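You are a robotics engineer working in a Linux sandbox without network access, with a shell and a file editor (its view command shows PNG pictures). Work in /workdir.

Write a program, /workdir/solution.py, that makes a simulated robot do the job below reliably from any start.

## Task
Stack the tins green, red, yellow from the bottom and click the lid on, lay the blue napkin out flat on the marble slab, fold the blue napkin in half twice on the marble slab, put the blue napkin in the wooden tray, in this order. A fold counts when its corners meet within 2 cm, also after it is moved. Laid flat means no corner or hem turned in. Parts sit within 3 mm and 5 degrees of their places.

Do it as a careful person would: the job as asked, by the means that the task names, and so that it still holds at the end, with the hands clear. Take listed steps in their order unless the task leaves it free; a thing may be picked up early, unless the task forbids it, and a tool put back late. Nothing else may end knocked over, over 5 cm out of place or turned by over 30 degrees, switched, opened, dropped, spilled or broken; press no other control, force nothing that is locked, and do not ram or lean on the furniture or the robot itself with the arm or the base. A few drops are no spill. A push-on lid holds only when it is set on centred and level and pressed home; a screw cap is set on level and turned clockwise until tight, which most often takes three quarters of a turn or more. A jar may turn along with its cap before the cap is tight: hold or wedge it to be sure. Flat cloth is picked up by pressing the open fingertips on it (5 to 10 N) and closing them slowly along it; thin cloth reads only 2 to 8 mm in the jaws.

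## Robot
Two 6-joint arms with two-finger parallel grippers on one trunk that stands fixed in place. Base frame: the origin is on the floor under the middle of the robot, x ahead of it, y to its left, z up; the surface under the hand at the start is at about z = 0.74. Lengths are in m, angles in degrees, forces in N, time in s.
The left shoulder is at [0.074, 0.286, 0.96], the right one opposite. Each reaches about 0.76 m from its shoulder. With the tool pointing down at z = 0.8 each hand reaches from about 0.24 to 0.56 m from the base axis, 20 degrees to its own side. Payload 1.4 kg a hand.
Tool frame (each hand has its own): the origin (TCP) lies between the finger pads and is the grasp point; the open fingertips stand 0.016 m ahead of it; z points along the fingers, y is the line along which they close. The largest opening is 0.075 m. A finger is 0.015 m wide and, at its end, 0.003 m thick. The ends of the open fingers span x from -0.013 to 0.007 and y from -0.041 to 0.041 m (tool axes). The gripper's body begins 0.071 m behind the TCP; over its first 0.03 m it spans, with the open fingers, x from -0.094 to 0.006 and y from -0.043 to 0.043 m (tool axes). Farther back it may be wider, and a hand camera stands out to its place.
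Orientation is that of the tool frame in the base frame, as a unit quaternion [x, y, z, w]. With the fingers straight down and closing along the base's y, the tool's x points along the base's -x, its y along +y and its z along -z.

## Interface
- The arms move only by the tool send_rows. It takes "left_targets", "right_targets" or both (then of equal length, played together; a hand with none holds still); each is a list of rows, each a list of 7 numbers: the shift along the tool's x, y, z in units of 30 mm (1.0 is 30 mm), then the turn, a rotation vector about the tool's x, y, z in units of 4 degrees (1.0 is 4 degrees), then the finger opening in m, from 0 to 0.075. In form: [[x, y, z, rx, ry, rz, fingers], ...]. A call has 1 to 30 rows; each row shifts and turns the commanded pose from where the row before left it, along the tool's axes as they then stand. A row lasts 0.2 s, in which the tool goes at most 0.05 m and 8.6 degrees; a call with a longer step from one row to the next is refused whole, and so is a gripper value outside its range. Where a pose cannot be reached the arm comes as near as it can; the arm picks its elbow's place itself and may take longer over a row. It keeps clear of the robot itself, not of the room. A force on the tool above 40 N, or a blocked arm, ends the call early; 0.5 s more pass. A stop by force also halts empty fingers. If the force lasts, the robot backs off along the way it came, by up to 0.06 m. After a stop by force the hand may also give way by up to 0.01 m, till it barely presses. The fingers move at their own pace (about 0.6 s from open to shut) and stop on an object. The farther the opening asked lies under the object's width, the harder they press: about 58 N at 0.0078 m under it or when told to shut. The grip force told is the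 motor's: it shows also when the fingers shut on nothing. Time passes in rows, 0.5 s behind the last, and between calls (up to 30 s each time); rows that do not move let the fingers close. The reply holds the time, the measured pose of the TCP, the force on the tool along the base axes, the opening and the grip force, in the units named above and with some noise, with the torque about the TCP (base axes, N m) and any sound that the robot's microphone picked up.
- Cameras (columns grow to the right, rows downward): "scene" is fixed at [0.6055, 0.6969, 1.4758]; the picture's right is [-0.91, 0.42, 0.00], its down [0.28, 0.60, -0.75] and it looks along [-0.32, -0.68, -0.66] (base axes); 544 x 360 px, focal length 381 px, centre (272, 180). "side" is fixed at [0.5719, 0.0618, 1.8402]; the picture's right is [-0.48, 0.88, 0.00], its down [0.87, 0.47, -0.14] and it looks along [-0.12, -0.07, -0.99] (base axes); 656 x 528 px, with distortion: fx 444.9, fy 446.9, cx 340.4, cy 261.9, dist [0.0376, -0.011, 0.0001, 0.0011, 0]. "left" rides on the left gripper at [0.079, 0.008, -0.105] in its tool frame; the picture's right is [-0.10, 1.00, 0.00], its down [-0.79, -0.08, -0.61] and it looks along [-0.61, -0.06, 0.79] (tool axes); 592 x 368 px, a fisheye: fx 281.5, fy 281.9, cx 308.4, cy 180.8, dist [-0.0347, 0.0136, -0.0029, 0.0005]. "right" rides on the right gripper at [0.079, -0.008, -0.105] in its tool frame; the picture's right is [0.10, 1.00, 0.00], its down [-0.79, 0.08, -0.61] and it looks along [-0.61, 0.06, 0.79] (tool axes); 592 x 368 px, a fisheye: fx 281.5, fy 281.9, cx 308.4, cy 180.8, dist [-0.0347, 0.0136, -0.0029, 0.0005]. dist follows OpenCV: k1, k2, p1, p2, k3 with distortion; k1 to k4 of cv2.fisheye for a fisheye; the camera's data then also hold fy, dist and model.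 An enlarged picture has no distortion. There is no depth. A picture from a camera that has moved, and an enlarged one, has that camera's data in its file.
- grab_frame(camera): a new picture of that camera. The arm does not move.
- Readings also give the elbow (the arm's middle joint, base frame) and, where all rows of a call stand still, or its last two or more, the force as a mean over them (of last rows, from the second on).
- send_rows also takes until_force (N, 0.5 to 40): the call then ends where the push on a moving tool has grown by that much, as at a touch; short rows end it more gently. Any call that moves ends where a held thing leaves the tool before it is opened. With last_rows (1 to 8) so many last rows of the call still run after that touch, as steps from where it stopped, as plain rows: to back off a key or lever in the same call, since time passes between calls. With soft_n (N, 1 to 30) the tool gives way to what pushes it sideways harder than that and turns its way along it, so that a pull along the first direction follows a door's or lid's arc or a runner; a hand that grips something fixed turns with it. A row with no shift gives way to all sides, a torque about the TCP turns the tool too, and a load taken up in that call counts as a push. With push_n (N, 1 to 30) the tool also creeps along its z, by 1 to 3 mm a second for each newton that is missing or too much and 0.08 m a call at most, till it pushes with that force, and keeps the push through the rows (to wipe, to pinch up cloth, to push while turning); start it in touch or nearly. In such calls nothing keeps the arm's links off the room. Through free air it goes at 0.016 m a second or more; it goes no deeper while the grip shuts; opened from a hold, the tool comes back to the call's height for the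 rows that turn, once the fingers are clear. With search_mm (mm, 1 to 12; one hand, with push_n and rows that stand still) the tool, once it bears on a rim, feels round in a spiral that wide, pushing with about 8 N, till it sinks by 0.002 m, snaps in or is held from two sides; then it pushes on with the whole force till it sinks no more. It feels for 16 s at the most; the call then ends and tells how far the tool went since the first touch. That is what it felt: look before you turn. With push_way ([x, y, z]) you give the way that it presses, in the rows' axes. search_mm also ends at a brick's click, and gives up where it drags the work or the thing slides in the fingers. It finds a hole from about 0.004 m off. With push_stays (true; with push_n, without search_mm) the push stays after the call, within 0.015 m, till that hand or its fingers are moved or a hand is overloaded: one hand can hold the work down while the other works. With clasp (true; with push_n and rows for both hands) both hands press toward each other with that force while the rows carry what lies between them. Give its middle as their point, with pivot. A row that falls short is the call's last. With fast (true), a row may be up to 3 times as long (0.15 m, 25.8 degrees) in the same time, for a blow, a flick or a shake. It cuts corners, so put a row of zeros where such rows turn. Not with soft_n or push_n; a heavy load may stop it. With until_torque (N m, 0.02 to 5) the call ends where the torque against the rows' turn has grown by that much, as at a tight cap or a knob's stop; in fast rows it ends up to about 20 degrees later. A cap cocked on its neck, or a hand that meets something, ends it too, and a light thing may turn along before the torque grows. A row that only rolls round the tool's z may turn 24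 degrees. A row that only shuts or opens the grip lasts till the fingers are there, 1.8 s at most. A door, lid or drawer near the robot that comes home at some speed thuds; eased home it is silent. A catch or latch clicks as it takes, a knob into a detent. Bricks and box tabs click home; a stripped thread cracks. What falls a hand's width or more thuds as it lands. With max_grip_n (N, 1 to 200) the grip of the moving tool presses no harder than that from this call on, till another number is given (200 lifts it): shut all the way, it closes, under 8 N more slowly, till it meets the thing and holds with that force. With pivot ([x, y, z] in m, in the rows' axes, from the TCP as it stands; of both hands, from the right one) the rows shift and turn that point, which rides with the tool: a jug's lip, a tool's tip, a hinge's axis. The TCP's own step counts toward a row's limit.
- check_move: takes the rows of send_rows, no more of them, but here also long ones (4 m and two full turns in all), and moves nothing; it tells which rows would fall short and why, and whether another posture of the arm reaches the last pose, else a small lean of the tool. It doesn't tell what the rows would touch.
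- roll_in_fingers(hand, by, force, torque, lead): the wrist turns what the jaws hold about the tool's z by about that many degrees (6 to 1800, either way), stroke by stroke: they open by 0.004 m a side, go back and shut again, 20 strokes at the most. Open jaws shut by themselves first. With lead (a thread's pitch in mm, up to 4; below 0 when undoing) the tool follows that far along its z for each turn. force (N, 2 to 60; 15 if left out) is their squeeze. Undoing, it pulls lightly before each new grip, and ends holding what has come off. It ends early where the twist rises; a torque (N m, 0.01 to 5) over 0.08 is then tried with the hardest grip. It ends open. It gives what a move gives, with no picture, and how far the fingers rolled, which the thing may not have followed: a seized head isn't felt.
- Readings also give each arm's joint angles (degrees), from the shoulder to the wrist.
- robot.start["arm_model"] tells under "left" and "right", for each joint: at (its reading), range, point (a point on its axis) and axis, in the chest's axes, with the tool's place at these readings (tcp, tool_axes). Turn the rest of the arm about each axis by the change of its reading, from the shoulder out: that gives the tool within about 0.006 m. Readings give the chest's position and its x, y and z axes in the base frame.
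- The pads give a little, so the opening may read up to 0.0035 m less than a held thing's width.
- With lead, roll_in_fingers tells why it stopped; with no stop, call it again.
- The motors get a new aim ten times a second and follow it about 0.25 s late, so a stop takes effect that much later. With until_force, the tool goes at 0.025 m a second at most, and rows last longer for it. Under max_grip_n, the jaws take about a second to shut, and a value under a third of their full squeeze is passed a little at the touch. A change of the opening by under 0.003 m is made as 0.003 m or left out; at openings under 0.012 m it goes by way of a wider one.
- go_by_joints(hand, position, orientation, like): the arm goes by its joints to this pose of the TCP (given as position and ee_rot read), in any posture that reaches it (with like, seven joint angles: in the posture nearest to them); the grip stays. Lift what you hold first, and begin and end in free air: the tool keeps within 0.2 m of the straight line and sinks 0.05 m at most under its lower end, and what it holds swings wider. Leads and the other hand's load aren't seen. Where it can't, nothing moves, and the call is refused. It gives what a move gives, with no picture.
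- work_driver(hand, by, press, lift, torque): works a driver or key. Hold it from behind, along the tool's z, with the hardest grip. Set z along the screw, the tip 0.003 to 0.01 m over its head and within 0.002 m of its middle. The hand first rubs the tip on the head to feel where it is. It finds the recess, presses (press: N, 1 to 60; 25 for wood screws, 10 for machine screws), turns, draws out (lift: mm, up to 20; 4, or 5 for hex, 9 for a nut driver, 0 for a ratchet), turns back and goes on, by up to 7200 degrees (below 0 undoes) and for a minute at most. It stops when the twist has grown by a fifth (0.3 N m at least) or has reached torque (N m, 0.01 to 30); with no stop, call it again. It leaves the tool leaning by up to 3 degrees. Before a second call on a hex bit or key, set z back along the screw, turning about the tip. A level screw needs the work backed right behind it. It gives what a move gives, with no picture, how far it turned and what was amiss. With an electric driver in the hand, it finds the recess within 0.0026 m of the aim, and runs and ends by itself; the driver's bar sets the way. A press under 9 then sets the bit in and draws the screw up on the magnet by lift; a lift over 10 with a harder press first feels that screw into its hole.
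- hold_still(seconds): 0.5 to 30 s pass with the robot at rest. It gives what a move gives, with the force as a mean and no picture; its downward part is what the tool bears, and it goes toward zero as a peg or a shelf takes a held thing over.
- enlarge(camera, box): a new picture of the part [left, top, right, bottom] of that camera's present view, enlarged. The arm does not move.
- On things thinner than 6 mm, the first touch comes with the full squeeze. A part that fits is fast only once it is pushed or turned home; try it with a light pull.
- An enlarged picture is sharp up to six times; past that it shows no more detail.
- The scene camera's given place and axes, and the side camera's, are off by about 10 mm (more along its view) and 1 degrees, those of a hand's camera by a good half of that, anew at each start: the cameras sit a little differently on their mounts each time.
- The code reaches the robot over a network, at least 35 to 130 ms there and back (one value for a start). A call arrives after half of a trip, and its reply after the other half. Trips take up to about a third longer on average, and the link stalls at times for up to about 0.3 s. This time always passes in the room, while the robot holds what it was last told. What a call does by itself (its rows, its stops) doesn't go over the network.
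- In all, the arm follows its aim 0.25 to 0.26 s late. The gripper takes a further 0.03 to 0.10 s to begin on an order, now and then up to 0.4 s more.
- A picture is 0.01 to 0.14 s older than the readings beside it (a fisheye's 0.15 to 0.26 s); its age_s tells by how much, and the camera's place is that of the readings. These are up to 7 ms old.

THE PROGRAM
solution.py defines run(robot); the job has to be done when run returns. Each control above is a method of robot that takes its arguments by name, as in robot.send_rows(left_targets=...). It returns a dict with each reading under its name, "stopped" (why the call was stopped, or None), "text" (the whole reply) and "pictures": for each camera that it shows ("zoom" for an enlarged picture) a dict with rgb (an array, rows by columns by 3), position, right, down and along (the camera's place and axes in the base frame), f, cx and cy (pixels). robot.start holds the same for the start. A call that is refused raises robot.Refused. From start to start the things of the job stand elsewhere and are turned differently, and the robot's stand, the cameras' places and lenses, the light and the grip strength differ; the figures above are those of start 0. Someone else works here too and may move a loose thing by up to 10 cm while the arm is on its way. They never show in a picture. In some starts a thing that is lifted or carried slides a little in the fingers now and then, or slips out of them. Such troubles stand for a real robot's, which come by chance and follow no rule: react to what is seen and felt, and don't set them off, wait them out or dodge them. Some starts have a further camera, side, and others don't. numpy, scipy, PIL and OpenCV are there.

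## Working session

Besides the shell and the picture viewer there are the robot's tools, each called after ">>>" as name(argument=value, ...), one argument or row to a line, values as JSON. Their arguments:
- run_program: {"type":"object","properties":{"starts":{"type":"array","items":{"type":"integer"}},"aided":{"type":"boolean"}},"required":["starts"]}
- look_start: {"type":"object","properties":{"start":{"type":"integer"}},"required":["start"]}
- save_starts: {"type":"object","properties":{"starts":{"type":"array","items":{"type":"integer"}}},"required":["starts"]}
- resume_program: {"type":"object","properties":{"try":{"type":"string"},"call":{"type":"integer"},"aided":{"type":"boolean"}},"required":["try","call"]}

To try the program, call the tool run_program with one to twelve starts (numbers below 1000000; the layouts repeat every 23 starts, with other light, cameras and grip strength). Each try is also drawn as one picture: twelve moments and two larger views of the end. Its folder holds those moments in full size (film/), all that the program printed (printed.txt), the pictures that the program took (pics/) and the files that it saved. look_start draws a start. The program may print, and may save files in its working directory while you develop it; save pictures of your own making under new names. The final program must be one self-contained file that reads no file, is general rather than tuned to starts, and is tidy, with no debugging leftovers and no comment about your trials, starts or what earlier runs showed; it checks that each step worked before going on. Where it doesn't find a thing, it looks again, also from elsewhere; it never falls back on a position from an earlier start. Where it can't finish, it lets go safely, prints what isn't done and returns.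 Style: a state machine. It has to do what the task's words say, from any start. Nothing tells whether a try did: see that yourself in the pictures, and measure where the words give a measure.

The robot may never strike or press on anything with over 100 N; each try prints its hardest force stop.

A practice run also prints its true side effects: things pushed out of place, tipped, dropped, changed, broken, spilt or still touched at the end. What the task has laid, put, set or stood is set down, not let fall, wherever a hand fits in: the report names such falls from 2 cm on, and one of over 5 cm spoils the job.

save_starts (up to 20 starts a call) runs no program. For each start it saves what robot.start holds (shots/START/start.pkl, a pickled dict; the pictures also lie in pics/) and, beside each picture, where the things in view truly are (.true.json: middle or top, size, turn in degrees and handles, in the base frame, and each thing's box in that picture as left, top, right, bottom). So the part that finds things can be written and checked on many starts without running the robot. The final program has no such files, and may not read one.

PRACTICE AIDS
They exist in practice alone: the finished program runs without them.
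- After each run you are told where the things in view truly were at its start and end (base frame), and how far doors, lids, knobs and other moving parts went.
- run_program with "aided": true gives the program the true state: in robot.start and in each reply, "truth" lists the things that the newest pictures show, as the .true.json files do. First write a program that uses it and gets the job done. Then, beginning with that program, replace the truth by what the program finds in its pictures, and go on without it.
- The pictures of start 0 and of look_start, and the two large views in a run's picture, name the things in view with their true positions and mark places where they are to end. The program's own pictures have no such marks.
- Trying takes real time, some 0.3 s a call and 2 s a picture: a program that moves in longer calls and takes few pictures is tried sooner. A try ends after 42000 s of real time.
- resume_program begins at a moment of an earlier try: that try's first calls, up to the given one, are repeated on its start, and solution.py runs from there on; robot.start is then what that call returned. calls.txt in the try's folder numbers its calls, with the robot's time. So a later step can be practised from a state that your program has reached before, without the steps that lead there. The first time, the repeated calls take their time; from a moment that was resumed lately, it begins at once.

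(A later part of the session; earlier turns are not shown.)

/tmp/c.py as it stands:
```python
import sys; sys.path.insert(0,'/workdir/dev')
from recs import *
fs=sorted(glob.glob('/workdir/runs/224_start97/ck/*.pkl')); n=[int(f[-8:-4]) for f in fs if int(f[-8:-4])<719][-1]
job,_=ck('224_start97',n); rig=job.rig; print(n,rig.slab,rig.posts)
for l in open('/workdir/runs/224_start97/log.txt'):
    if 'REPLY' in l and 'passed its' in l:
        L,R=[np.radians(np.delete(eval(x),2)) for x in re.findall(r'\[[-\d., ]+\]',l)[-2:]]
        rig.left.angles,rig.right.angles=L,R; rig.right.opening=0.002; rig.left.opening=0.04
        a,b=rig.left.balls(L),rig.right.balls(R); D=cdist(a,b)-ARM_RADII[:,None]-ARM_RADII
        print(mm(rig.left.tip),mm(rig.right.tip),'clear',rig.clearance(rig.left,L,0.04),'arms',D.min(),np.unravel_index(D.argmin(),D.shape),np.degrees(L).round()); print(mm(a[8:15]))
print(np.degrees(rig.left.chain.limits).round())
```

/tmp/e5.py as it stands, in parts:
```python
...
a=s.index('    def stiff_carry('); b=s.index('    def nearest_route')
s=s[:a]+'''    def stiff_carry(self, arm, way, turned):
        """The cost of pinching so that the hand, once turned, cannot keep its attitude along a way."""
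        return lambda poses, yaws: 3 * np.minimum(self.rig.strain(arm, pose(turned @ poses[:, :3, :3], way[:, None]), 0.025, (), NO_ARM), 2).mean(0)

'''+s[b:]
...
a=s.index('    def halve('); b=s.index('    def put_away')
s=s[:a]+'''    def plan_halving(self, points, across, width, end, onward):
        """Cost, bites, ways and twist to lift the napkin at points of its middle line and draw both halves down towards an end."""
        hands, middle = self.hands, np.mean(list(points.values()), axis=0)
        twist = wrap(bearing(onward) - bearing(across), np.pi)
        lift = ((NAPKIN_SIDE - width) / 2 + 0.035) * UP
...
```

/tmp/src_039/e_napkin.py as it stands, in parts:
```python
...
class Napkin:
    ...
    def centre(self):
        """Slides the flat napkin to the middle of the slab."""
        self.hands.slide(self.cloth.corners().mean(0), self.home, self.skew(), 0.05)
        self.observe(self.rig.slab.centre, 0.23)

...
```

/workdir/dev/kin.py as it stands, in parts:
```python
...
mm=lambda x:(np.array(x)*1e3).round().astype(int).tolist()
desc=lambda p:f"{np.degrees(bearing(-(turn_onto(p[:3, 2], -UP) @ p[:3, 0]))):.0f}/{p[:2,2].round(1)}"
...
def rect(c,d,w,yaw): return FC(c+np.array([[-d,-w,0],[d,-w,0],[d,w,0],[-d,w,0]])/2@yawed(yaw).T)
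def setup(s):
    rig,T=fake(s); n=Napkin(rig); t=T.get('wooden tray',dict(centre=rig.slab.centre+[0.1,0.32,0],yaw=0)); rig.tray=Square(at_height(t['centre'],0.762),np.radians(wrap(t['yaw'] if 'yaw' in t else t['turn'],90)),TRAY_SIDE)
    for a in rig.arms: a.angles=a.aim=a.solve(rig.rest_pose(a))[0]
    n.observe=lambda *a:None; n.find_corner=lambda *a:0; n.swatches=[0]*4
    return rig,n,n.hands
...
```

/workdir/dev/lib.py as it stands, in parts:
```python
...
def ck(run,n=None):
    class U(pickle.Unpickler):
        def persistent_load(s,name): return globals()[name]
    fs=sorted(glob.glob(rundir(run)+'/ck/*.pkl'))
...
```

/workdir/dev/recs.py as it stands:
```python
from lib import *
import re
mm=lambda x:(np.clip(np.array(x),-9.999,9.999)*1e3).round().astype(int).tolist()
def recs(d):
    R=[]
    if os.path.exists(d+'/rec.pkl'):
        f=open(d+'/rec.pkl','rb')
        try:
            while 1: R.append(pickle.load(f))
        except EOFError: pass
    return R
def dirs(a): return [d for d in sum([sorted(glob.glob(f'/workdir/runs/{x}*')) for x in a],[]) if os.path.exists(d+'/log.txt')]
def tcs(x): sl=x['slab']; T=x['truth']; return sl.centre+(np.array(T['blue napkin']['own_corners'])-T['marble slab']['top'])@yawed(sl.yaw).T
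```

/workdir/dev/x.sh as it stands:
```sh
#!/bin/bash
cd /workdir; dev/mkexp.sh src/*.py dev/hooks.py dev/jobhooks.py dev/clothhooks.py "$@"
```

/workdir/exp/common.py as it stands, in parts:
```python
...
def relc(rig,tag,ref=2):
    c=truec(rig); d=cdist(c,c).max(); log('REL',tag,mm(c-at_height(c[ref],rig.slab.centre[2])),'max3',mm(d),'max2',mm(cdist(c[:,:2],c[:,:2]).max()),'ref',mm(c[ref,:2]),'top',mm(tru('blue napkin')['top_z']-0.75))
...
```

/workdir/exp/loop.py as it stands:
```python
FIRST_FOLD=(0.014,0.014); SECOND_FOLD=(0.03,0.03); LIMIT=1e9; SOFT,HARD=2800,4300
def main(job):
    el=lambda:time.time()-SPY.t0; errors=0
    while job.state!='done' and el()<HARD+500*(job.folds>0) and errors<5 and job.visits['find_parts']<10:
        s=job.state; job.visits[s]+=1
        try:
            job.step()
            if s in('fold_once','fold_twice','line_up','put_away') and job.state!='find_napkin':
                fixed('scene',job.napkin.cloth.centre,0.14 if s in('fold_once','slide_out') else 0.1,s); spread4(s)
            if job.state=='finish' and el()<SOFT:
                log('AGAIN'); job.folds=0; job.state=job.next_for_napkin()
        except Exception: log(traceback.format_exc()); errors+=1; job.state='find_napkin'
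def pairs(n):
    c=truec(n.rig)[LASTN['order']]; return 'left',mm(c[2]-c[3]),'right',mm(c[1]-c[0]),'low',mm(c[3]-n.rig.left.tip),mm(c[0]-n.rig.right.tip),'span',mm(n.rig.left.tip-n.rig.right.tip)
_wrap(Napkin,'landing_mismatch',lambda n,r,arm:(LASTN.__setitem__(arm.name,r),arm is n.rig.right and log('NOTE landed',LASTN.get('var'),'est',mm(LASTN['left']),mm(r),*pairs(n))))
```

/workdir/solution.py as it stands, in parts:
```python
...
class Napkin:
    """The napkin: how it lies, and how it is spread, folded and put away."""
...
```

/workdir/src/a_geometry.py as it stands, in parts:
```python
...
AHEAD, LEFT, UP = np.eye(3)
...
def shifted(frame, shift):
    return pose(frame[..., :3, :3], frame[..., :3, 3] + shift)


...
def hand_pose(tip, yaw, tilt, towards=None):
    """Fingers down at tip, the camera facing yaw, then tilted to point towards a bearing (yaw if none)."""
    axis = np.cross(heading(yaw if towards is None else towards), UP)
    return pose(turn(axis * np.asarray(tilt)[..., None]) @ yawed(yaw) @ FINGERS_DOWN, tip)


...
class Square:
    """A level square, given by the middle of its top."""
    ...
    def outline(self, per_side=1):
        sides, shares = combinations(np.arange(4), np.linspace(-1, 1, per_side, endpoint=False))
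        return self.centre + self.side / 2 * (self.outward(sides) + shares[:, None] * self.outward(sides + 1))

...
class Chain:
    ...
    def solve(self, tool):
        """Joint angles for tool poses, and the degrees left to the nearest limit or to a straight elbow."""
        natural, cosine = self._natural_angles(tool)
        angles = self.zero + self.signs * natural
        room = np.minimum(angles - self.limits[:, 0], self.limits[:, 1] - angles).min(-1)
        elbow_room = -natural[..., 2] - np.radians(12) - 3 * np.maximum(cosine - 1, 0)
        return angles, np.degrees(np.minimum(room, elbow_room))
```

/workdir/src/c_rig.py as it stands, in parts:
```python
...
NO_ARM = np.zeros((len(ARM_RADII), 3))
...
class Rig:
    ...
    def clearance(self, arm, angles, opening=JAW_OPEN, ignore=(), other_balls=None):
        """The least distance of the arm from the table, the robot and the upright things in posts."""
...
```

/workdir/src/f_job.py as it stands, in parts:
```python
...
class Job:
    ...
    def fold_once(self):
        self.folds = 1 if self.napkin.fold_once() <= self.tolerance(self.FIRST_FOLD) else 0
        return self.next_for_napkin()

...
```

```bash
cd /workdir/dev && sed -i 's|def persistent_load(s,name): return globals()\[name\]|def persistent_load(s,name): return globals().get(name) or type(name,(),{})|' lib.py && python3 /tmp/c.py
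```

```text
709 Square(centre=array([0.4094, 0.199 , 0.7496]), yaw=np.float64(-0.0023627649801401126), side=0.37) {'mast': (array([0., 0., 2.]), 0.04), 'green': (array([0.2702, 0.4472, 0.7882]), 0.045), 'red': (array([0.2701, 0.4485, 0.827 ]), 0.045), 'yellow': (array([0.2708, 0.4503, 0.8682]), 0.045), 'lid': (array([0.2712, 0.4495, 0.8713]), 0.045), 'knob': (array([0.2712, 0.4495, 0.8888]), 0.013)}
[265, 474, 1030] [541, -47, 749] clear 0.07633439655895201 arms 0.4251069489259836 (np.int64(18), np.int64(8)) [-38. -15. 102.  67.  93.  -1.]
[[169, 392, 1116], [264, 472, 1149], [281, 473, 1244], [238, 440, 1218], [213, 421, 1285], [150, 371, 1262], [86, 321, 1239]]
[241, 291, 841] [365, 8, 755] clear 0.0016564233606003523 arms 0.28937908711938426 (np.int64(0), np.int64(6)) [-17.   6. 135.  49.  74.  25.]
[[199, 278, 988], [281, 358, 930], [340, 388, 987], [284, 370, 998], [296, 374, 1071], [232, 354, 1121], [168, 334, 1172]]
[250, 305, 823] [361, 14, 755] clear -0.007056737009689382 arms 0.29141569511039606 (np.int64(8), np.int64(6)) [-18.   1. 141.  40.  81.  42.]
[[214, 258, 964], [272, 365, 923], [326, 384, 992], [269, 366, 994], [272, 367, 1068], [209, 347, 1120], [146, 327, 1172]]
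[[-148.  173.]
 [ -88.  118.]
 [   2.  175.]
 [ -88.   88.]
 [   2.  178.]
 [-118.  118.]]
```

```bash
cd /workdir && grep -E "NOTE in hand [0-9]+ \[\[(99|107)" runs/22[1-5]_start*/log.txt | cut -c1-120; grep -E "STATE|NOTE|SETB|NAP" runs/224_start97/log.txt | awk -F'[][ ]' '$2>560 && $2<720' | cut -c1-170 | sed 's/cpu.*//'
```

```text
runs/224_start97/log.txt:[719 1045s 1809r] NOTE in hand 21 [[99, -45, 87], [107, -42, 87]] 0.002 [3, 15, 5]
runs/224_start97/log.txt:[767 1115s 1912r] NOTE in hand 16 [[107, -39, 79], [116, -36, 79]] 0.002 [5, 16, 5]
runs/224_start97/log.txt:[918 1350s 2193r] NOTE in hand 19 [[107, -42, 78], [117, -40, 80]] 0.0016 [3, 15, 4]
[590 839s 1530r] NOTE overhang est 8 0.81 true [7, -1] z [1, 4]
[590 839s 1530r] NAP  [[627, 222, 747], [623, 221, 745], [410, -2, 751], [411, 6, 754]] open 0.5 top 0.762 jaws []
[590 839s 1530r] STATE -> slide_out
[612 872s 1567r] NOTE overhang est -68 -0.89 true [-11, -3] z [4, 1]
[612 872s 1567r] NAP  [[629, 209, 742], [625, 209, 742], [394, 8, 751], [396, 16, 754]] open 0.49 top 0.763 jaws []
[612 872s 1567r] STATE -> slide_out
[638 912s 1619r] NOTE overhang est -99 2.08 true [-99, -102] z [1, 4]
[638 912s 1619r] NAP  [[340, 375, 757], [340, 372, 755], [494, 104, 751], [486, 107, 754]] open 0.5 top 0.763 jaws []
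[638 912s 1619r] STATE -> slide_out
[660 948s 1677r] NOTE overhang est -66 -0.67 true [4, 13] z [4, 1]
[660 948s 1677r] NAP  [[607, 232, 756], [604, 231, 755], [414, -8, 751], [414, 1, 754]] open 0.49 top 0.764 jaws []
[660 948s 1677r] STATE -> slide_out
[686 993s 1738r] NOTE overhang est -23 0.43 true [-95, -91] z [4, 1]
[686 993s 1738r] NAP  [[351, 374, 757], [351, 370, 755], [494, 96, 751], [485, 100, 754]] open 0.49 top 0.764 jaws []
[686 993s 1738r] STATE -> slide_out
[709 1028s 1787r] NOTE overhang est 21 0.54 true [-65, -63] z [4, 1]
[709 1028s 1787r] NAP  [[326, 330, 757], [326, 327, 755], [494, 68, 751], [486, 70, 754]] open 0.5 top 0.764 jaws []
[709 1028s 1787r] STATE -> fold_twice
[719 1045s 1809r] NOTE in hand 21 [[99, -45, 87], [107, -42, 87]] 0.002 [3, 15, 5]
```

```bash
cd /workdir && head -n -2 exp/loop.py > /tmp/l.py && sed -i '1s/.*/Job.FIRST_FOLD=(0.014,)*3; Job.SECOND_FOLD=(0.035,)*3; LIMIT=1e9; SOFT,HARD=2800,4300/' /tmp/l.py && cat >> /tmp/l.py <<'E'
_put=Napkin.put_away
def put_away(n):
    relc(n.rig,'before')
    try: return _put(n)
    finally: relc(n.rig,'after')
Napkin.put_away=put_away
E
cp /tmp/l.py exp/loop.py; tail -12 exp/loop.py; cat dev/mkexp.sh; dev/x.sh exp/common.py exp/loop.py; cd dev; cat t_smoke.py | head -30; python3 t_smoke.py 2>&1 | tail -5; grep -n "FIRST_FOLD\|SECOND_FOLD\|PATIENCE" ../solution.py
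```

```text
            if s in('fold_once','fold_twice','line_up','put_away') and job.state!='find_napkin':
                fixed('scene',job.napkin.cloth.centre,0.14 if s in('fold_once','slide_out') else 0.1,s); spread4(s)
            if job.state=='finish' and el()<SOFT:
                log('AGAIN'); job.folds=0; job.state=job.next_for_napkin()
        except Exception: log(traceback.format_exc()); errors+=1; job.state='find_napkin'
def pairs(n):
_put=Napkin.put_away
def put_away(n):
    relc(n.rig,'before')
    try: return _put(n)
    finally: relc(n.rig,'after')
Napkin.put_away=put_away
#!/bin/bash
cd /workdir; cat "$@" > solution.py; python3 -m py_compile solution.py
from lib import *
job,T=ck('224_start99',589); n=job.napkin; rig=job.rig
vs=[d['v'] for d in views('224_start99',580,589)]
c=Cloth(n.ground(n.cloth.centre,0.3),vs); print(len(vs),c.share,c.pale_hems()); n.pale_hems=c.pale_hems()
ds=views('224_start99',622,637); print([(d['n'],d['tag']) for d in ds])
n.cloth=Cloth(n.ground(n.lane,0.3),[d['v'] for d in ds[::-1]]); n.look_closer=lambda *a:0; n.spine=-AHEAD
print([n.mismatch(i,n.pale_hems[i+1,::-1]) for i in(0,1)])
class A: pass
for name,i,d in(('left',2,ds[-1]),('right',1,ds[-2])):
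    a=A(); a.tip=n.cloth.corners[i]-0.125*AHEAD; setattr(rig,name,a); rig.snapshot=lambda *a:d['v']; print(n.landing_mismatch(a))
rig.look=lambda *a:ds[-2]['v']; print(n.review_lower_corner(n.cloth.corners[1]+0.004*LEFT,np.array([-AHEAD,LEFT]))-n.cloth.corners[1])
Traceback (most recent call last):
  File "/workdir/dev/t_smoke.py", line 10, in <module>
    a=A(); a.tip=n.cloth.corners[i]-0.125*AHEAD; setattr(rig,name,a); rig.snapshot=lambda *a:d['v']; print(n.landing_mismatch(a))
                                                                                                           ^^^^^^^^^^^^^^^^^^
AttributeError: 'Napkin' object has no attribute 'landing_mismatch'
2254:    FIRST_FOLD, SECOND_FOLD = (0.009, 0.012, 0.02), (0.009, 0.011, 0.02)
2346:        self.folds = 1 if self.napkin.fold_once() <= self.tolerance(self.FIRST_FOLD) else 0
2354:        self.folds = 2 if self.napkin.fold_twice() <= self.tolerance(self.SECOND_FOLD) + 0.004 else 0
2363:        self.folds = 2 if self.napkin.put_away() <= self.tolerance(self.SECOND_FOLD) else 0
2650:Job.FIRST_FOLD=(0.014,)*3; Job.SECOND_FOLD=(0.035,)*3; LIMIT=1e9; SOFT,HARD=2800,4300Sorry: IndentationError: expected an indented block after function definition on line 2662 (solution.py, line 2663)
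```

```bash
cd /workdir && sed -i '/^def pairs(n):$/d' exp/loop.py && dev/x.sh exp/common.py exp/loop.py; cd dev; sed -i 's/; print(n.landing_mismatch(a))//' t_smoke.py; python3 t_smoke.py 2>&1 | tail -3; cat t_f1.py; cat kin.py
```

```text
[(629, 'left'), (633, 'left'), (637, 'left')]
[np.float64(0.003233845800861612), np.float64(0.002000000000000023)]
[ 0.001 -0.001  0.   ]
from kin import *
import time
class S: n=0
lib.SPY=S; lib.LASTN={}; lib.pairs=lambda n:[]; lib._state=lib.rec=lambda *a,**k:0
exec(open('/workdir/exp/v225.py').read(),lib.__dict__)
for s in map(int,sys.argv[1:]):
    rig,n,h=setup(s); n.cloth=c=rect(n.mat,0.31,0.31,0); c.views=[]; c.hem_tint=lambda w:w[0]; c.outline=Square(n.mat,0,0.31).outline(60); c.pale_hems=lambda:np.zeros((4,2),bool)
    lib.nearest_stripe=lambda *a:np.zeros(3); rig.snapshot=lambda *a:0; rig.wait=lambda *a:0; n.mismatch=lambda *a:0
    k=[0.02,0.02,0,0]
    def lm(a):
        P=n.rig.on_surface(a.tip+0.125*AHEAD); a.lens.frame=a.pose@a.camera_in_hand(); print('   ',a.name,'px',a.lens.project(P).round().tolist(),'tip',mm(a.tip),desc(a.pose),'eye',mm(a.lens.eye-P)); return k.pop(0)
    n.landing_mismatch=lm
    print(s,rig.slab.centre[:2]); t=time.time(); n.fold_once(); print(time.time()-t)
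from lib import *
mm=lambda x:(np.array(x)*1e3).round().astype(int).tolist()
desc=lambda p:f"{np.degrees(bearing(-(turn_onto(p[:3, 2], -UP) @ p[:3, 0]))):.0f}/{p[:2,2].round(1)}"
import lib
for k in 'log close_up checkpoint fixed relc'.split(): setattr(lib,k,lambda *a,**k:None)
lib.PP=dict(slant=0.85,a=0.021,b=0.021,d=0.03,bite=0.0115,x=0.46,z=0.013); lib.mm=mm; lib.truec=lambda r:np.zeros((4,3)); lib.JOB=[None]
def _send(rig,tracks,jaws=None):
    for a,t in tracks.items():
        a.aim=a.angles=np.array(t[-1]); a.jaw=np.ravel((jaws or {}).get(a,a.jaw))[-1]; a.opening=max(a.jaw,0.002)
Rig.send=_send
class FC:
    def __init__(s,c): s.corners=s.box=c; s.centre=c.mean(0); s.share=norm(c[1]-c[0])*norm(c[2]-c[1])/0.31**2
def rect(c,d,w,yaw): return FC(c+np.array([[-d,-w,0],[d,-w,0],[d,w,0],[-d,w,0]])/2@yawed(yaw).T)
def setup(s):
    rig,T=fake(s); n=Napkin(rig); t=T.get('wooden tray',dict(centre=rig.slab.centre+[0.1,0.32,0],yaw=0)); rig.tray=Square(at_height(t['centre'],0.762),np.radians(wrap(t['yaw'] if 'yaw' in t else t['turn'],90)),TRAY_SIDE)
    for a in rig.arms: a.angles=a.aim=a.solve(rig.rest_pose(a))[0]
    n.observe=lambda *a:None; n.find_corner=lambda *a:0; n.swatches=[0]*4
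    return rig,n,n.hands
Rig.relax=lambda *a:None
```

```bash
cd /workdir/dev && cat > t_f1.py <<'E'
from kin import *
import time
for s in map(int,sys.argv[1:]):
    rig,n,h=setup(s); n.cloth=c=rect(n.mat,0.31,0.31,0); c.views=[]; c.hem_tint=lambda w:w[0]; c.outline=Square(n.mat,0,0.31).outline(60); c.pale_hems=lambda:np.zeros((4,2),bool)
    lib.nearest_stripe=lambda *a:np.zeros(3); rig.snapshot=lambda *a:0; rig.wait=lambda *a:0; n.mismatch=lambda *a:0
    k=[True,False]; h.holds_cloth=lambda a:k.pop(0) if k else True
    g=h.gather; r=h.release
    h.gather=lambda b,*a:(print(' G',[(a.name,desc(a.pose)) for a in b],end=''),g(b,*a))[1]
    h.release=lambda b:(print(' R',[desc(a.pose) for a in b]),r(b))
    print(s,rig.slab.centre[:2],end=''); n.fold_once()
E
python3 t_f1.py 0 1 4 5 7 9 10 11 13 16 17 18
```

```text
0 [ 0.46 -0.06] G [('left', '-90/[-0.1  0.2]'), ('right', '89/[-0.1  0.3]')] G [('right', '89/[-0.1  0.3]')] R ['-87/[0.5 0.1]', '90/[0.3 0.3]']
1 [ 0.41 -0.01] G [('left', '-90/[-0.   0.3]'), ('right', '89/[-0.1  0.3]')] G [('right', '89/[-0.1  0.3]')] R ['-78/[0.5 0.3]', '89/[0.  0.4]']
4 [0.36 0.14] G [('left', '90/[-0.1  0.3]'), ('right', '89/[-0.1  0.2]')] G [('right', '89/[-0.1  0.2]')] R ['84/[0.3 0.3]', '93/[0.5 0.2]']
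5 [0.41 0.19] G [('left', '89/[-0.1  0.5]'), ('right', '89/[-0.1  0.2]')] G [('right', '89/[-0.1  0.2]')] R ['93/[0.3 0.5]', '83/[0.5 0.3]']
7 [0.46 0.29] G [('left', '88/[-0.1  0.5]'), ('right', '88/[-0.1  0.4]')] G [('right', '88/[-0.1  0.3]')] R ['90/[0.1 0.6]', '95/[0.4 0.5]']
9 [ 0.36 -0.06] G [('left', '-90/[-0.   0.2]'), ('right', '89/[-0.1  0.3]')] G [('right', '89/[-0.1  0.3]')] R ['-97/[0.4 0.3]', '90/[0.1 0.5]']
10 [0.41 0.29] G [('left', '89/[-0.1  0.3]'), ('right', '89/[-0.1  0.3]')] G [('right', '88/[-0.1  0.3]')] R ['90/[0.1 0.5]', '91/[0.5 0.3]']
11 [0.36 0.24] G [('left', '89/[-0.1  0.3]'), ('right', '89/[-0.1  0.2]')] G [('right', '89/[-0.1  0.2]')] R ['90/[0.1 0.5]', '105/[0.5 0.1]']
13 [0.46 0.04] G [('left', '-90/[-0.1  0.1]'), ('right', '89/[-0.1  0.3]')] G [('right', '89/[-0.1  0.2]')] R ['-89/[0.5 0.1]', '93/[0.5 0.2]']
16 [ 0.51 -0.01] G [('left', '-90/[-0.1  0.3]'), ('right', '89/[-0.1  0.3]')] G [('right', '89/[-0.1  0.3]')] R ['-92/[0.5 0.2]', '91/[0.5 0.3]']
17 [ 0.51 -0.11] G [('left', '-105/[-0.1  0.1]'), ('right', '89/[-0.1  0.3]')] G [('right', '89/[-0.1  0.3]')] R ['-109/[ 0.7 -0. ]', '91/[0.5 0.4]']
18 [0.36 0.04] G [('left', '-90/[-0.1 -0. ]'), ('right', '89/[-0.1  0.3]')] G [('right', '89/[-0.1  0.2]')] R ['-98/[ 0.1 -0.3]', '93/[0.5 0.2]']
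```

```bash
cd /workdir/dev && cat > /tmp/c.py <<'E'
import sys; sys.path.insert(0,'/workdir/dev')
from kin import *
for s in (0,1,13,18):
    rig,n,h=setup(s); a=rig.left
    for yaw in (-90,90):
      for t in (-0.3,0,0.3):
        p=hand_pose(n.mat+0.141*LEFT,np.radians(yaw),t); e=shifted(p,n.lane+[-0.06,0.144,0.013]-p[:3,3])
        print(s,yaw,t,desc(p),[(np.degrees(a.solve(q)[0]).round().astype(int).tolist(),int(a.solve(q)[1]),mm(rig.clearance(a,a.solve(q)[0],0.025,(),NO_ARM))) for q in (p,e)])
E
python3 /tmp/c.py; cat t_dip.py
```

```text
0 -90 -0.3 -90/[-0.   0.3] [([38, 67, 55, 68, 104, -51], 19, 21), ([51, 50, 85, 58, 101, -38], 30, 34)]
0 -90 0 -90/[0. 0.] [([33, 53, 77, 50, 90, -57], 38, 42), ([46, 37, 103, 39, 90, -44], 48, -2)]
0 -90 0.3 -90/[ 0.  -0.3] [([27, 45, 91, 35, 75, -62], 52, 38), ([40, 28, 118, 22, 77, -49], 56, -25)]
0 90 -0.3 90/[-0.  -0.3] [([16, 44, 101, 30, 73, 106], 11, 19), ([27, 26, 131, 15, 75, 118], 0, -31)]
0 90 0 90/[0. 0.] [([23, 45, 92, 42, 90, 113], 5, 26), ([35, 28, 120, 32, 90, 125], -7, -2)]
0 90 0.3 90/[0.  0.3] [([29, 51, 79, 58, 105, 120], -2, 40), ([43, 35, 105, 51, 103, 134], -15, 24)]
1 -90 -0.3 -90/[-0.   0.3] [([35, 55, 79, 56, 104, -53], 32, 21), ([46, 43, 99, 50, 102, -42], 37, 30)]
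1 -90 0 -90/[0. 0.] [([29, 44, 94, 42, 90, -61], 46, 45), ([40, 31, 114, 35, 90, -50], 53, -5)]
1 -90 0.3 -90/[ 0.  -0.3] [([22, 38, 104, 31, 74, -67], 51, 46), ([33, 23, 126, 21, 75, -56], 49, -25)]
1 90 -0.3 90/[-0.  -0.3] [([10, 39, 111, 27, 73, 100], 17, 21), ([18, 23, 135, 16, 74, 109], 9, -42)]
1 90 0 90/[0. 0.] [([18, 38, 105, 36, 90, 108], 10, 34), ([27, 23, 127, 29, 90, 117], 0, -19)]
1 90 0.3 90/[0.  0.3] [([25, 43, 95, 49, 106, 116], 1, 44), ([36, 30, 115, 45, 104, 127], -9, 7)]
13 -90 -0.3 -90/[-0.   0.3] [([31, 56, 77, 56, 105, -58], 32, 21), ([41, 37, 110, 44, 103, -48], 44, 34)]
13 -90 0 -90/[0. 0.] [([25, 46, 90, 43, 90, -65], 44, 45), ([33, 26, 122, 31, 90, -57], 53, 11)]
13 -90 0.3 -90/[ 0.  -0.3] [([18, 41, 99, 34, 74, -72], 46, 39), ([24, 20, 131, 21, 74, -65], 43, -25)]
13 90 -0.3 90/[-0.  -0.3] [([6, 42, 104, 32, 73, 96], 22, 21), ([8, 22, 137, 18, 73, 98], 20, -12)]
13 90 0 90/[0. 0.] [([13, 41, 100, 39, 90, 103], 14, 45), ([18, 20, 132, 27, 90, 108], 9, 15)]
13 90 0.3 90/[0.  0.3] [([21, 45, 91, 50, 106, 112], 6, 46), ([28, 25, 123, 40, 105, 119], -1, 41)]
18 -90 -0.3 -90/[-0.   0.3] [([36, 45, 98, 47, 104, -53], 41, 21), ([41, 37, 111, 44, 103, -48], 44, 34)]
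18 -90 0 -90/[0. 0.] [([29, 35, 110, 34, 90, -61], 53, 45), ([34, 26, 123, 31, 90, -56], 51, 32)]
18 -90 0.3 -90/[ 0.  -0.3] [([21, 30, 119, 24, 74, -68], 50, 46), ([25, 19, 132, 21, 74, -64], 42, 18)]
18 90 -0.3 90/[-0.  -0.3] [([7, 32, 124, 22, 73, 97], 20, 21), ([8, 21, 138, 18, 73, 98], 19, 7)]
18 90 0 90/[0. 0.] [([16, 30, 120, 30, 90, 106], 12, 45), ([19, 19, 133, 27, 90, 108], 9, 18)]
18 90 0.3 90/[0.  0.3] [([25, 34, 111, 42, 106, 116], 2, 46), ([29, 24, 124, 40, 105, 120], -1, 36)]
from recs import *
for d in dirs(sys.argv[1:]):
    L=open(d+'/log.txt').read().splitlines(); last={}
    for i,l in enumerate(L):
        m=re.match(r'\[(\d+) .*stripe (left|right) (\S+)',l)
        if m: last[m[2]]=int(m[1]),float(m[3])
        m=re.match(r'\[(\d+) .*shut \[(\S+), (\S+)\]',l)
        if m and 'stripe' in L[i-1] or m and 'stripe' in L[i-2]:
            for a,o in zip(('left','right'),(float(m[2]),float(m[3]))):
                f=f'{d}/v/{last[a][0]:04d}.pkl'
                if os.path.exists(f):
                    x=lv(f); H=x['hand']; y=H[:3,1]*np.sign(H[0,1])
                    print(d.split('/')[-1],m[1],a,'MISS' if o<0.8 else 'ok  ',o,'dip',round(np.degrees(y[2]),1),'z',round((H[2,3]-x['slab'].centre[2])*1e3,1),'axis',H[:3,2].round(2),'yaw',round(np.degrees(bearing(y))),'cam',np.sign(H[1,0]))
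```

>>> run_program(
  starts=[138,139,140,142,143,145,146,147,149,154,155,158],
  aided=true,
)

```text
start 138: the program ran to its end; ended at 2137 s after 1475 calls; force stops 0; side effects: none; picture: runs/226_start138/film.png
truly, at the start (base frame, m): green tiffin tin middle [0.337, 0.206, 0.763], turned 160.0 degrees; red tiffin tin middle [0.405, -0.297, 0.763], turned -81.0 degrees; yellow tiffin tin middle [0.341, 0.346, 0.763], turned -42.0 degrees; tiffin lid middle [0.407, -0.416, 0.754], turned 176.0 degrees; blue napkin middle [0.556, -0.423, 0.765], its own corners [[0.573, -0.392, 0.741], [0.646, -0.455, 0.744], [0.631, -0.39, 0.747], [0.474, -0.369, 0.741]], 16% lying open; marble slab top [0.46, -0.06, 0.75], turned -90.0 degrees; lunch tray top [0.535, 0.251, 0.745], turned -89.0 degrees; wooden tray middle [0.535, 0.251, 0.751], turned -89.0 degrees
truly, at the end (base frame, m): green tiffin tin middle [0.338, 0.206, 0.763], turned 161.0 degrees; red tiffin tin middle [0.339, 0.206, 0.803], turned 19.0 degrees; yellow tiffin tin middle [0.339, 0.206, 0.843], turned -43.0 degrees; tiffin lid middle [0.339, 0.206, 0.874], turned -111.0 degrees; blue napkin middle [0.438, -0.034, 0.752], its own corners [[0.287, 0.105, 0.751], [0.59, 0.111, 0.766], [0.581, -0.198, 0.762], [0.278, -0.178, 0.754]], 94% lying open; marble slab top [0.46, -0.06, 0.75], turned -90.0 degrees; lunch tray top [0.535, 0.251, 0.745], turned -89.0 degrees

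start 139: the program ran to its end; ended at 1895 s after 1273 calls; force stops 0; side effects: none; picture: runs/226_start139/film.png
truly, at the start (base frame, m): green tiffin tin middle [0.3, 0.24, 0.763], turned -172.0 degrees; red tiffin tin middle [0.258, -0.249, 0.763], turned -91.0 degrees; yellow tiffin tin middle [0.304, 0.374, 0.763], turned -49.0 degrees; tiffin lid middle [0.275, -0.375, 0.754], turned -51.0 degrees; blue napkin middle [0.548, -0.281, 0.763], its own corners [[0.548, -0.266, 0.741], [0.613, -0.341, 0.743], [0.574, -0.261, 0.79], [0.461, -0.209, 0.741]], 17% lying open; marble slab top [0.41, -0.01, 0.75], turned -90.0 degrees; lunch tray top [0.501, 0.319, 0.745], turned -91.0 degrees; wooden tray middle [0.501, 0.319, 0.751], turned -91.0 degrees
truly, at the end (base frame, m): green tiffin tin middle [0.3, 0.24, 0.763], turned -172.0 degrees; red tiffin tin middle [0.3, 0.241, 0.803], turned -95.0 degrees; yellow tiffin tin middle [0.301, 0.241, 0.843], turned -51.0 degrees; tiffin lid middle [0.301, 0.241, 0.874], turned 109.0 degrees; blue napkin middle [0.496, 0.317, 0.749], its own corners [[0.411, 0.246, 0.747], [0.431, 0.248, 0.748], [0.424, 0.251, 0.749], [0.43, 0.24, 0.751]], 26% lying open; marble slab top [0.41, -0.01, 0.75], turned -90.0 degrees; lunch tray top [0.501, 0.319, 0.745], turned -91.0 degrees; wooden tray middle [0.501, 0.319, 0.751], turned -91.0 degrees

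start 140: the program ran to its end; ended at 2094 s after 1427 calls; force stops 0; side effects: none; picture: runs/226_start140/film.png
truly, at the start (base frame, m): green tiffin tin middle [0.255, 0.22, 0.763], turned -70.0 degrees; red tiffin tin middle [0.269, -0.24, 0.763], turned -93.0 degrees; yellow tiffin tin middle [0.295, 0.35, 0.763], turned 24.0 degrees; tiffin lid middle [0.378, -0.393, 0.754], turned 108.0 degrees; blue napkin middle [0.535, -0.304, 0.763], its own corners [[0.539, -0.291, 0.741], [0.62, -0.354, 0.741], [0.563, -0.262, 0.741], [0.436, -0.247, 0.742]], 16% lying open; marble slab top [0.41, -0.01, 0.75], turned -90.0 degrees; lunch tray top [0.484, 0.3, 0.745], turned -90.0 degrees; wooden tray middle [0.484, 0.3, 0.751], turned -90.0 degrees
truly, at the end (base frame, m): green tiffin tin middle [0.255, 0.22, 0.763], turned -69.0 degrees; red tiffin tin middle [0.256, 0.22, 0.803], turned -101.0 degrees; yellow tiffin tin middle [0.257, 0.22, 0.843], turned 25.0 degrees; tiffin lid middle [0.257, 0.22, 0.874], turned -176.0 degrees; blue napkin middle [0.4, -0.008, 0.752], its own corners [[0.244, 0.15, 0.752], [0.246, -0.154, 0.751], [0.553, -0.162, 0.763], [0.543, 0.122, 0.751]], 95% lying open; marble slab top [0.41, -0.01, 0.75], turned -90.0 degrees; lunch tray top [0.484, 0.3, 0.745], turned -90.0 degrees; wooden tray middle [0.484, 0.3, 0.751], turned -90.0 degrees

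start 142: the program ran to its end; ended at 1623 s after 1128 calls; force stops 0; side effects: none; picture: runs/226_start142/film.png
truly, at the start (base frame, m): green tiffin tin middle [0.297, 0.412, 0.763], turned 11.0 degrees; red tiffin tin middle [0.221, -0.09, 0.763], turned -88.0 degrees; yellow tiffin tin middle [0.266, 0.525, 0.763], turned 1.0 degrees; tiffin lid middle [0.248, -0.215, 0.754], turned 120.0 degrees; blue napkin middle [0.47, -0.148, 0.764], its own corners [[0.456, -0.116, 0.741], [0.556, -0.129, 0.741], [0.475, -0.092, 0.743], [0.381, -0.144, 0.748]], 15% lying open; marble slab top [0.36, 0.14, 0.75], turned -90.0 degrees; lunch tray top [0.509, 0.459, 0.745], turned -96.0 degrees; wooden tray middle [0.509, 0.459, 0.751], turned -96.0 degrees
truly, at the end (base frame, m): green tiffin tin middle [0.298, 0.412, 0.763], turned 11.0 degrees; red tiffin tin middle [0.297, 0.412, 0.803], turned -17.0 degrees; yellow tiffin tin middle [0.298, 0.412, 0.843], turned 1.0 degrees; tiffin lid middle [0.298, 0.412, 0.874], turned 156.0 degrees; blue napkin middle [0.502, 0.469, 0.748], its own corners [[0.415, 0.411, 0.749], [0.419, 0.4, 0.755], [0.423, 0.403, 0.749], [0.424, 0.401, 0.749]], 26% lying open; marble slab top [0.36, 0.14, 0.75], turned -90.0 degrees; lunch tray top [0.509, 0.459, 0.745], turned -96.0 degrees; wooden tray middle [0.509, 0.459, 0.751], turned -96.0 degrees

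start 143: the program ran to its end; ended at 2111 s after 1407 calls; force stops 1, the hardest at 40 N; side effects: none; picture: runs/226_start143/film.png
truly, at the start (base frame, m): green tiffin tin middle [0.27, 0.437, 0.763], turned 123.0 degrees; red tiffin tin middle [0.344, -0.074, 0.763], turned -98.0 degrees; yellow tiffin tin middle [0.278, 0.566, 0.763], turned -89.0 degrees; tiffin lid middle [0.375, -0.193, 0.754], turned -13.0 degrees; blue napkin middle [0.513, -0.114, 0.762], its own corners [[0.524, -0.086, 0.741], [0.611, -0.138, 0.744], [0.543, -0.067, 0.755], [0.422, -0.077, 0.741]], 18% lying open; marble slab top [0.41, 0.19, 0.75], turned -90.0 degrees; lunch tray top [0.51, 0.513, 0.745], turned -84.0 degrees; wooden tray middle [0.51, 0.513, 0.751], turned -84.0 degrees
truly, at the end (base frame, m): green tiffin tin middle [0.269, 0.436, 0.763], turned 128.0 degrees; red tiffin tin middle [0.27, 0.437, 0.803], turned -10.0 degrees; yellow tiffin tin middle [0.27, 0.437, 0.843], turned -89.0 degrees; tiffin lid middle [0.27, 0.437, 0.874], turned 127.0 degrees; blue napkin middle [0.389, 0.174, 0.753], its own corners [[0.462, 0.335, 0.761], [0.443, 0.32, 0.769], [0.45, 0.012, 0.758], [0.467, 0.025, 0.751]], 50% lying open; marble slab top [0.41, 0.19, 0.75], turned -90.0 degrees; lunch tray top [0.51, 0.513, 0.745], turned -84.0 degrees; wooden tray middle [0.51, 0.513, 0.751], turned -84.0 degrees

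start 145: the program ran to its end; ended at 1960 s after 1251 calls; force stops 0; side effects: none; picture: runs/226_start145/film.png
truly, at the start (base frame, m): green tiffin tin middle [0.336, 0.523, 0.763], turned 39.0 degrees; red tiffin tin middle [0.386, 0.044, 0.763], turned -122.0 degrees; yellow tiffin tin middle [0.346, 0.654, 0.763], turned -77.0 degrees; tiffin lid middle [0.442, -0.085, 0.754], turned 172.0 degrees; blue napkin middle [0.638, 0.003, 0.763], its own corners [[0.634, 0.024, 0.741], [0.712, -0.054, 0.741], [0.673, 0.046, 0.741], [0.528, 0.056, 0.742]], 17% lying open; marble slab top [0.46, 0.29, 0.75], turned -90.0 degrees; lunch tray top [0.53, 0.602, 0.745], turned -90.0 degrees; wooden tray middle [0.53, 0.602, 0.751], turned -90.0 degrees
truly, at the end (base frame, m): green tiffin tin middle [0.362, 0.541, 0.763], turned 38.0 degrees; red tiffin tin middle [0.362, 0.541, 0.803], turned -50.0 degrees; yellow tiffin tin middle [0.362, 0.541, 0.843], turned -75.0 degrees; tiffin lid middle [0.362, 0.541, 0.874], turned -116.0 degrees; blue napkin middle [0.597, 0.211, 0.76], its own corners [[0.66, 0.038, 0.741], [0.61, 0.275, 0.751], [0.597, 0.396, 0.763], [0.488, 0.236, 0.751]], 35% lying open; marble slab top [0.46, 0.29, 0.75], turned -90.0 degrees; lunch tray top [0.53, 0.602, 0.745], turned -90.0 degrees

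start 146: the program ran to its end; ended at 1470 s after 973 calls; force stops 0; side effects: none; picture: runs/226_start146/film.png
truly, at the start (base frame, m): green tiffin tin middle [0.241, 0.425, 0.763], turned 129.0 degrees; red tiffin tin middle [0.276, -0.043, 0.763], turned -95.0 degrees; yellow tiffin tin middle [0.304, 0.574, 0.763], turned -34.0 degrees; tiffin lid middle [0.317, -0.199, 0.754], turned -62.0 degrees; blue napkin middle [0.479, -0.089, 0.761], its own corners [[0.47, -0.073, 0.741], [0.555, -0.134, 0.742], [0.531, -0.054, 0.741], [0.413, -0.05, 0.741]], 16% lying open; marble slab top [0.41, 0.19, 0.75], turned -90.0 degrees; lunch tray top [0.543, 0.513, 0.745], turned -95.0 degrees; wooden tray middle [0.543, 0.513, 0.751], turned -95.0 degrees
truly, at the end (base frame, m): green tiffin tin middle [0.241, 0.426, 0.763], turned 130.0 degrees; red tiffin tin middle [0.241, 0.427, 0.803], turned -22.0 degrees; yellow tiffin tin middle [0.24, 0.427, 0.843], turned -33.0 degrees; tiffin lid middle [0.24, 0.427, 0.874], turned 72.0 degrees; blue napkin middle [0.544, 0.515, 0.75], its own corners [[0.468, 0.44, 0.759], [0.478, 0.434, 0.748], [0.479, 0.431, 0.749], [0.497, 0.452, 0.749]], 26% lying open; marble slab top [0.41, 0.19, 0.75], turned -90.0 degrees; lunch tray top [0.543, 0.513, 0.745], turned -95.0 degrees; wooden tray middle [0.543, 0.513, 0.751], turned -95.0 degrees

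start 147: the program ran to its end; ended at 2216 s after 1515 calls; force stops 0; side effects: none; picture: runs/226_start147/film.png
truly, at the start (base frame, m): green tiffin tin middle [0.247, 0.169, 0.763], turned -90.0 degrees; red tiffin tin middle [0.252, -0.31, 0.763], turned -76.0 degrees; yellow tiffin tin middle [0.269, 0.29, 0.763], turned 128.0 degrees; tiffin lid middle [0.21, -0.449, 0.754], turned -61.0 degrees; blue napkin middle [0.487, -0.407, 0.765], its own corners [[0.482, -0.379, 0.741], [0.581, -0.429, 0.741], [0.509, -0.363, 0.752], [0.408, -0.371, 0.741]], 16% lying open; marble slab top [0.36, -0.06, 0.75], turned -90.0 degrees; lunch tray top [0.497, 0.27, 0.745], turned -90.0 degrees; wooden tray middle [0.497, 0.27, 0.751], turned -90.0 degrees
truly, at the end (base frame, m): green tiffin tin middle [0.247, 0.17, 0.763], turned -89.0 degrees; red tiffin tin middle [0.247, 0.171, 0.803], turned 16.0 degrees; yellow tiffin tin middle [0.247, 0.171, 0.843], turned 133.0 degrees; tiffin lid middle [0.247, 0.171, 0.874], turned 11.0 degrees; blue napkin middle [0.504, 0.254, 0.752], its own corners [[0.451, 0.164, 0.768], [0.44, 0.201, 0.756], [0.469, 0.15, 0.764], [0.448, 0.172, 0.764]], 26% lying open; marble slab top [0.36, -0.06, 0.75], turned -90.0 degrees; lunch tray top [0.497, 0.27, 0.745], turned -90.0 degrees; wooden tray middle [0.497, 0.27, 0.751], turned -90.0 degrees

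start 149: the program ran to its end; ended at 1907 s after 1190 calls; force stops 0; side effects: lunch napkin is still touched; picture: runs/226_start149/film.png
truly, at the start (base frame, m): green tiffin tin middle [0.204, 0.473, 0.763], turned -143.0 degrees; red tiffin tin middle [0.229, 0.002, 0.763], turned -90.0 degrees; yellow tiffin tin middle [0.226, 0.633, 0.763], turned -52.0 degrees; tiffin lid middle [0.257, -0.121, 0.754], turned 158.0 degrees; blue napkin middle [0.496, -0.026, 0.765], its own corners [[0.506, 0.001, 0.741], [0.571, -0.073, 0.741], [0.549, 0.01, 0.747], [0.41, -0.006, 0.741]], 17% lying open; marble slab top [0.36, 0.24, 0.75], turned -90.0 degrees; lunch tray top [0.44, 0.571, 0.745], turned -89.0 degrees; wooden tray middle [0.44, 0.571, 0.751], turned -89.0 degrees
truly, at the end (base frame, m): green tiffin tin middle [0.204, 0.473, 0.763], turned -143.0 degrees; red tiffin tin middle [0.205, 0.474, 0.803], turned -18.0 degrees; yellow tiffin tin middle [0.205, 0.474, 0.843], turned -47.0 degrees; tiffin lid middle [0.205, 0.474, 0.874], turned -119.0 degrees; blue napkin middle [0.338, -0.2, 0.753], its own corners [[0.365, -0.34, 0.741], [0.318, -0.171, 0.741], [0.337, -0.007, 0.741], [0.305, -0.191, 0.748]], 31% lying open; marble slab top [0.36, 0.24, 0.75], turned -90.0 degrees; lunch tray top [0.44, 0.57, 0.745], turned -89.0 degrees

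start 154: the program ran to its end; ended at 2206 s after 1518 calls; force stops 0; side effects: none; picture: runs/226_start154/film.png
truly, at the start (base frame, m): green tiffin tin middle [0.371, 0.25, 0.763], turned -7.0 degrees; red tiffin tin middle [0.416, -0.266, 0.763], turned -91.0 degrees; yellow tiffin tin middle [0.41, 0.374, 0.763], turned -74.0 degrees; tiffin lid middle [0.402, -0.387, 0.754], turned -3.0 degrees; blue napkin middle [0.614, -0.363, 0.764], its own corners [[0.617, -0.33, 0.741], [0.698, -0.381, 0.742], [0.666, -0.309, 0.741], [0.546, -0.318, 0.741]], 14% lying open; marble slab top [0.51, -0.01, 0.75], turned -90.0 degrees; lunch tray top [0.588, 0.312, 0.745], turned -90.0 degrees; wooden tray middle [0.588, 0.312, 0.751], turned -90.0 degrees
truly, at the end (base frame, m): green tiffin tin middle [0.369, 0.251, 0.763], turned -8.0 degrees; red tiffin tin middle [0.37, 0.251, 0.803], turned 65.0 degrees; yellow tiffin tin middle [0.371, 0.252, 0.843], turned -78.0 degrees; tiffin lid middle [0.371, 0.252, 0.874], turned 36.0 degrees; blue napkin middle [0.519, -0.019, 0.752], its own corners [[0.663, -0.18, 0.751], [0.362, -0.14, 0.753], [0.373, 0.146, 0.751], [0.676, 0.12, 0.763]], 94% lying open; marble slab top [0.51, -0.01, 0.75], turned -90.0 degrees; lunch tray top [0.588, 0.312, 0.745], turned -90.0 degrees

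start 155: the program ran to its end; ended at 1496 s after 1057 calls; force stops 0; side effects: none; picture: runs/226_start155/film.png
truly, at the start (base frame, m): green tiffin tin middle [0.399, 0.152, 0.763], turned -108.0 degrees; red tiffin tin middle [0.382, -0.341, 0.763], turned -87.0 degrees; yellow tiffin tin middle [0.355, 0.289, 0.763], turned -124.0 degrees; tiffin lid middle [0.452, -0.467, 0.754], turned 94.0 degrees; blue napkin middle [0.628, -0.393, 0.762], its own corners [[0.625, -0.359, 0.741], [0.715, -0.406, 0.741], [0.668, -0.347, 0.76], [0.572, -0.343, 0.741]], 15% lying open; marble slab top [0.51, -0.11, 0.75], turned -90.0 degrees; lunch tray top [0.606, 0.217, 0.745], turned -86.0 degrees; wooden tray middle [0.606, 0.217, 0.751], turned -86.0 degrees
truly, at the end (base frame, m): green tiffin tin middle [0.399, 0.152, 0.763], turned -108.0 degrees; red tiffin tin middle [0.4, 0.153, 0.803], turned -41.0 degrees; yellow tiffin tin middle [0.4, 0.153, 0.843], turned -125.0 degrees; tiffin lid middle [0.4, 0.153, 0.874], turned 166.0 degrees; blue napkin middle [0.598, 0.214, 0.748], its own corners [[0.536, 0.131, 0.749], [0.531, 0.136, 0.747], [0.531, 0.133, 0.749], [0.53, 0.135, 0.75]], 26% lying open; marble slab top [0.51, -0.11, 0.75], turned -90.0 degrees; lunch tray top [0.606, 0.217, 0.745], turned -86.0 degrees

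start 158: the program ran to its end; ended at 2358 s after 1504 calls; force stops 0; side effects: none; picture: runs/226_start158/film.png
truly, at the start (base frame, m): green tiffin tin middle [0.391, 0.264, 0.763], turned -160.0 degrees; red tiffin tin middle [0.431, -0.243, 0.763], turned 177.0 degrees; yellow tiffin tin middle [0.387, 0.417, 0.763], turned 16.0 degrees; tiffin lid middle [0.453, -0.357, 0.754], turned 98.0 degrees; blue napkin middle [0.627, -0.312, 0.761], its own corners [[0.616, -0.296, 0.741], [0.724, -0.296, 0.741], [0.639, -0.253, 0.741], [0.496, -0.283, 0.744]], 19% lying open; marble slab top [0.51, -0.01, 0.75], turned -90.0 degrees; lunch tray top [0.577, 0.303, 0.745], turned -88.0 degrees; wooden tray middle [0.577, 0.303, 0.751], turned -88.0 degrees
truly, at the end (base frame, m): green tiffin tin middle [0.393, 0.267, 0.763], turned -160.0 degrees; red tiffin tin middle [0.394, 0.267, 0.803], turned -46.0 degrees; yellow tiffin tin middle [0.394, 0.268, 0.843], turned 10.0 degrees; tiffin lid middle [0.394, 0.268, 0.874], turned -146.0 degrees; blue napkin middle [0.577, 0.301, 0.749], its own corners [[0.513, 0.27, 0.771], [0.511, 0.219, 0.747], [0.518, 0.214, 0.749], [0.514, 0.284, 0.771]], 25% lying open; marble slab top [0.51, -0.01, 0.75], turned -90.0 degrees; lunch tray top [0.577, 0.303, 0.745], turned -88.0 degrees; wooden tray middle [0.577, 0.303, 0.751], turned -88.0 degrees
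```

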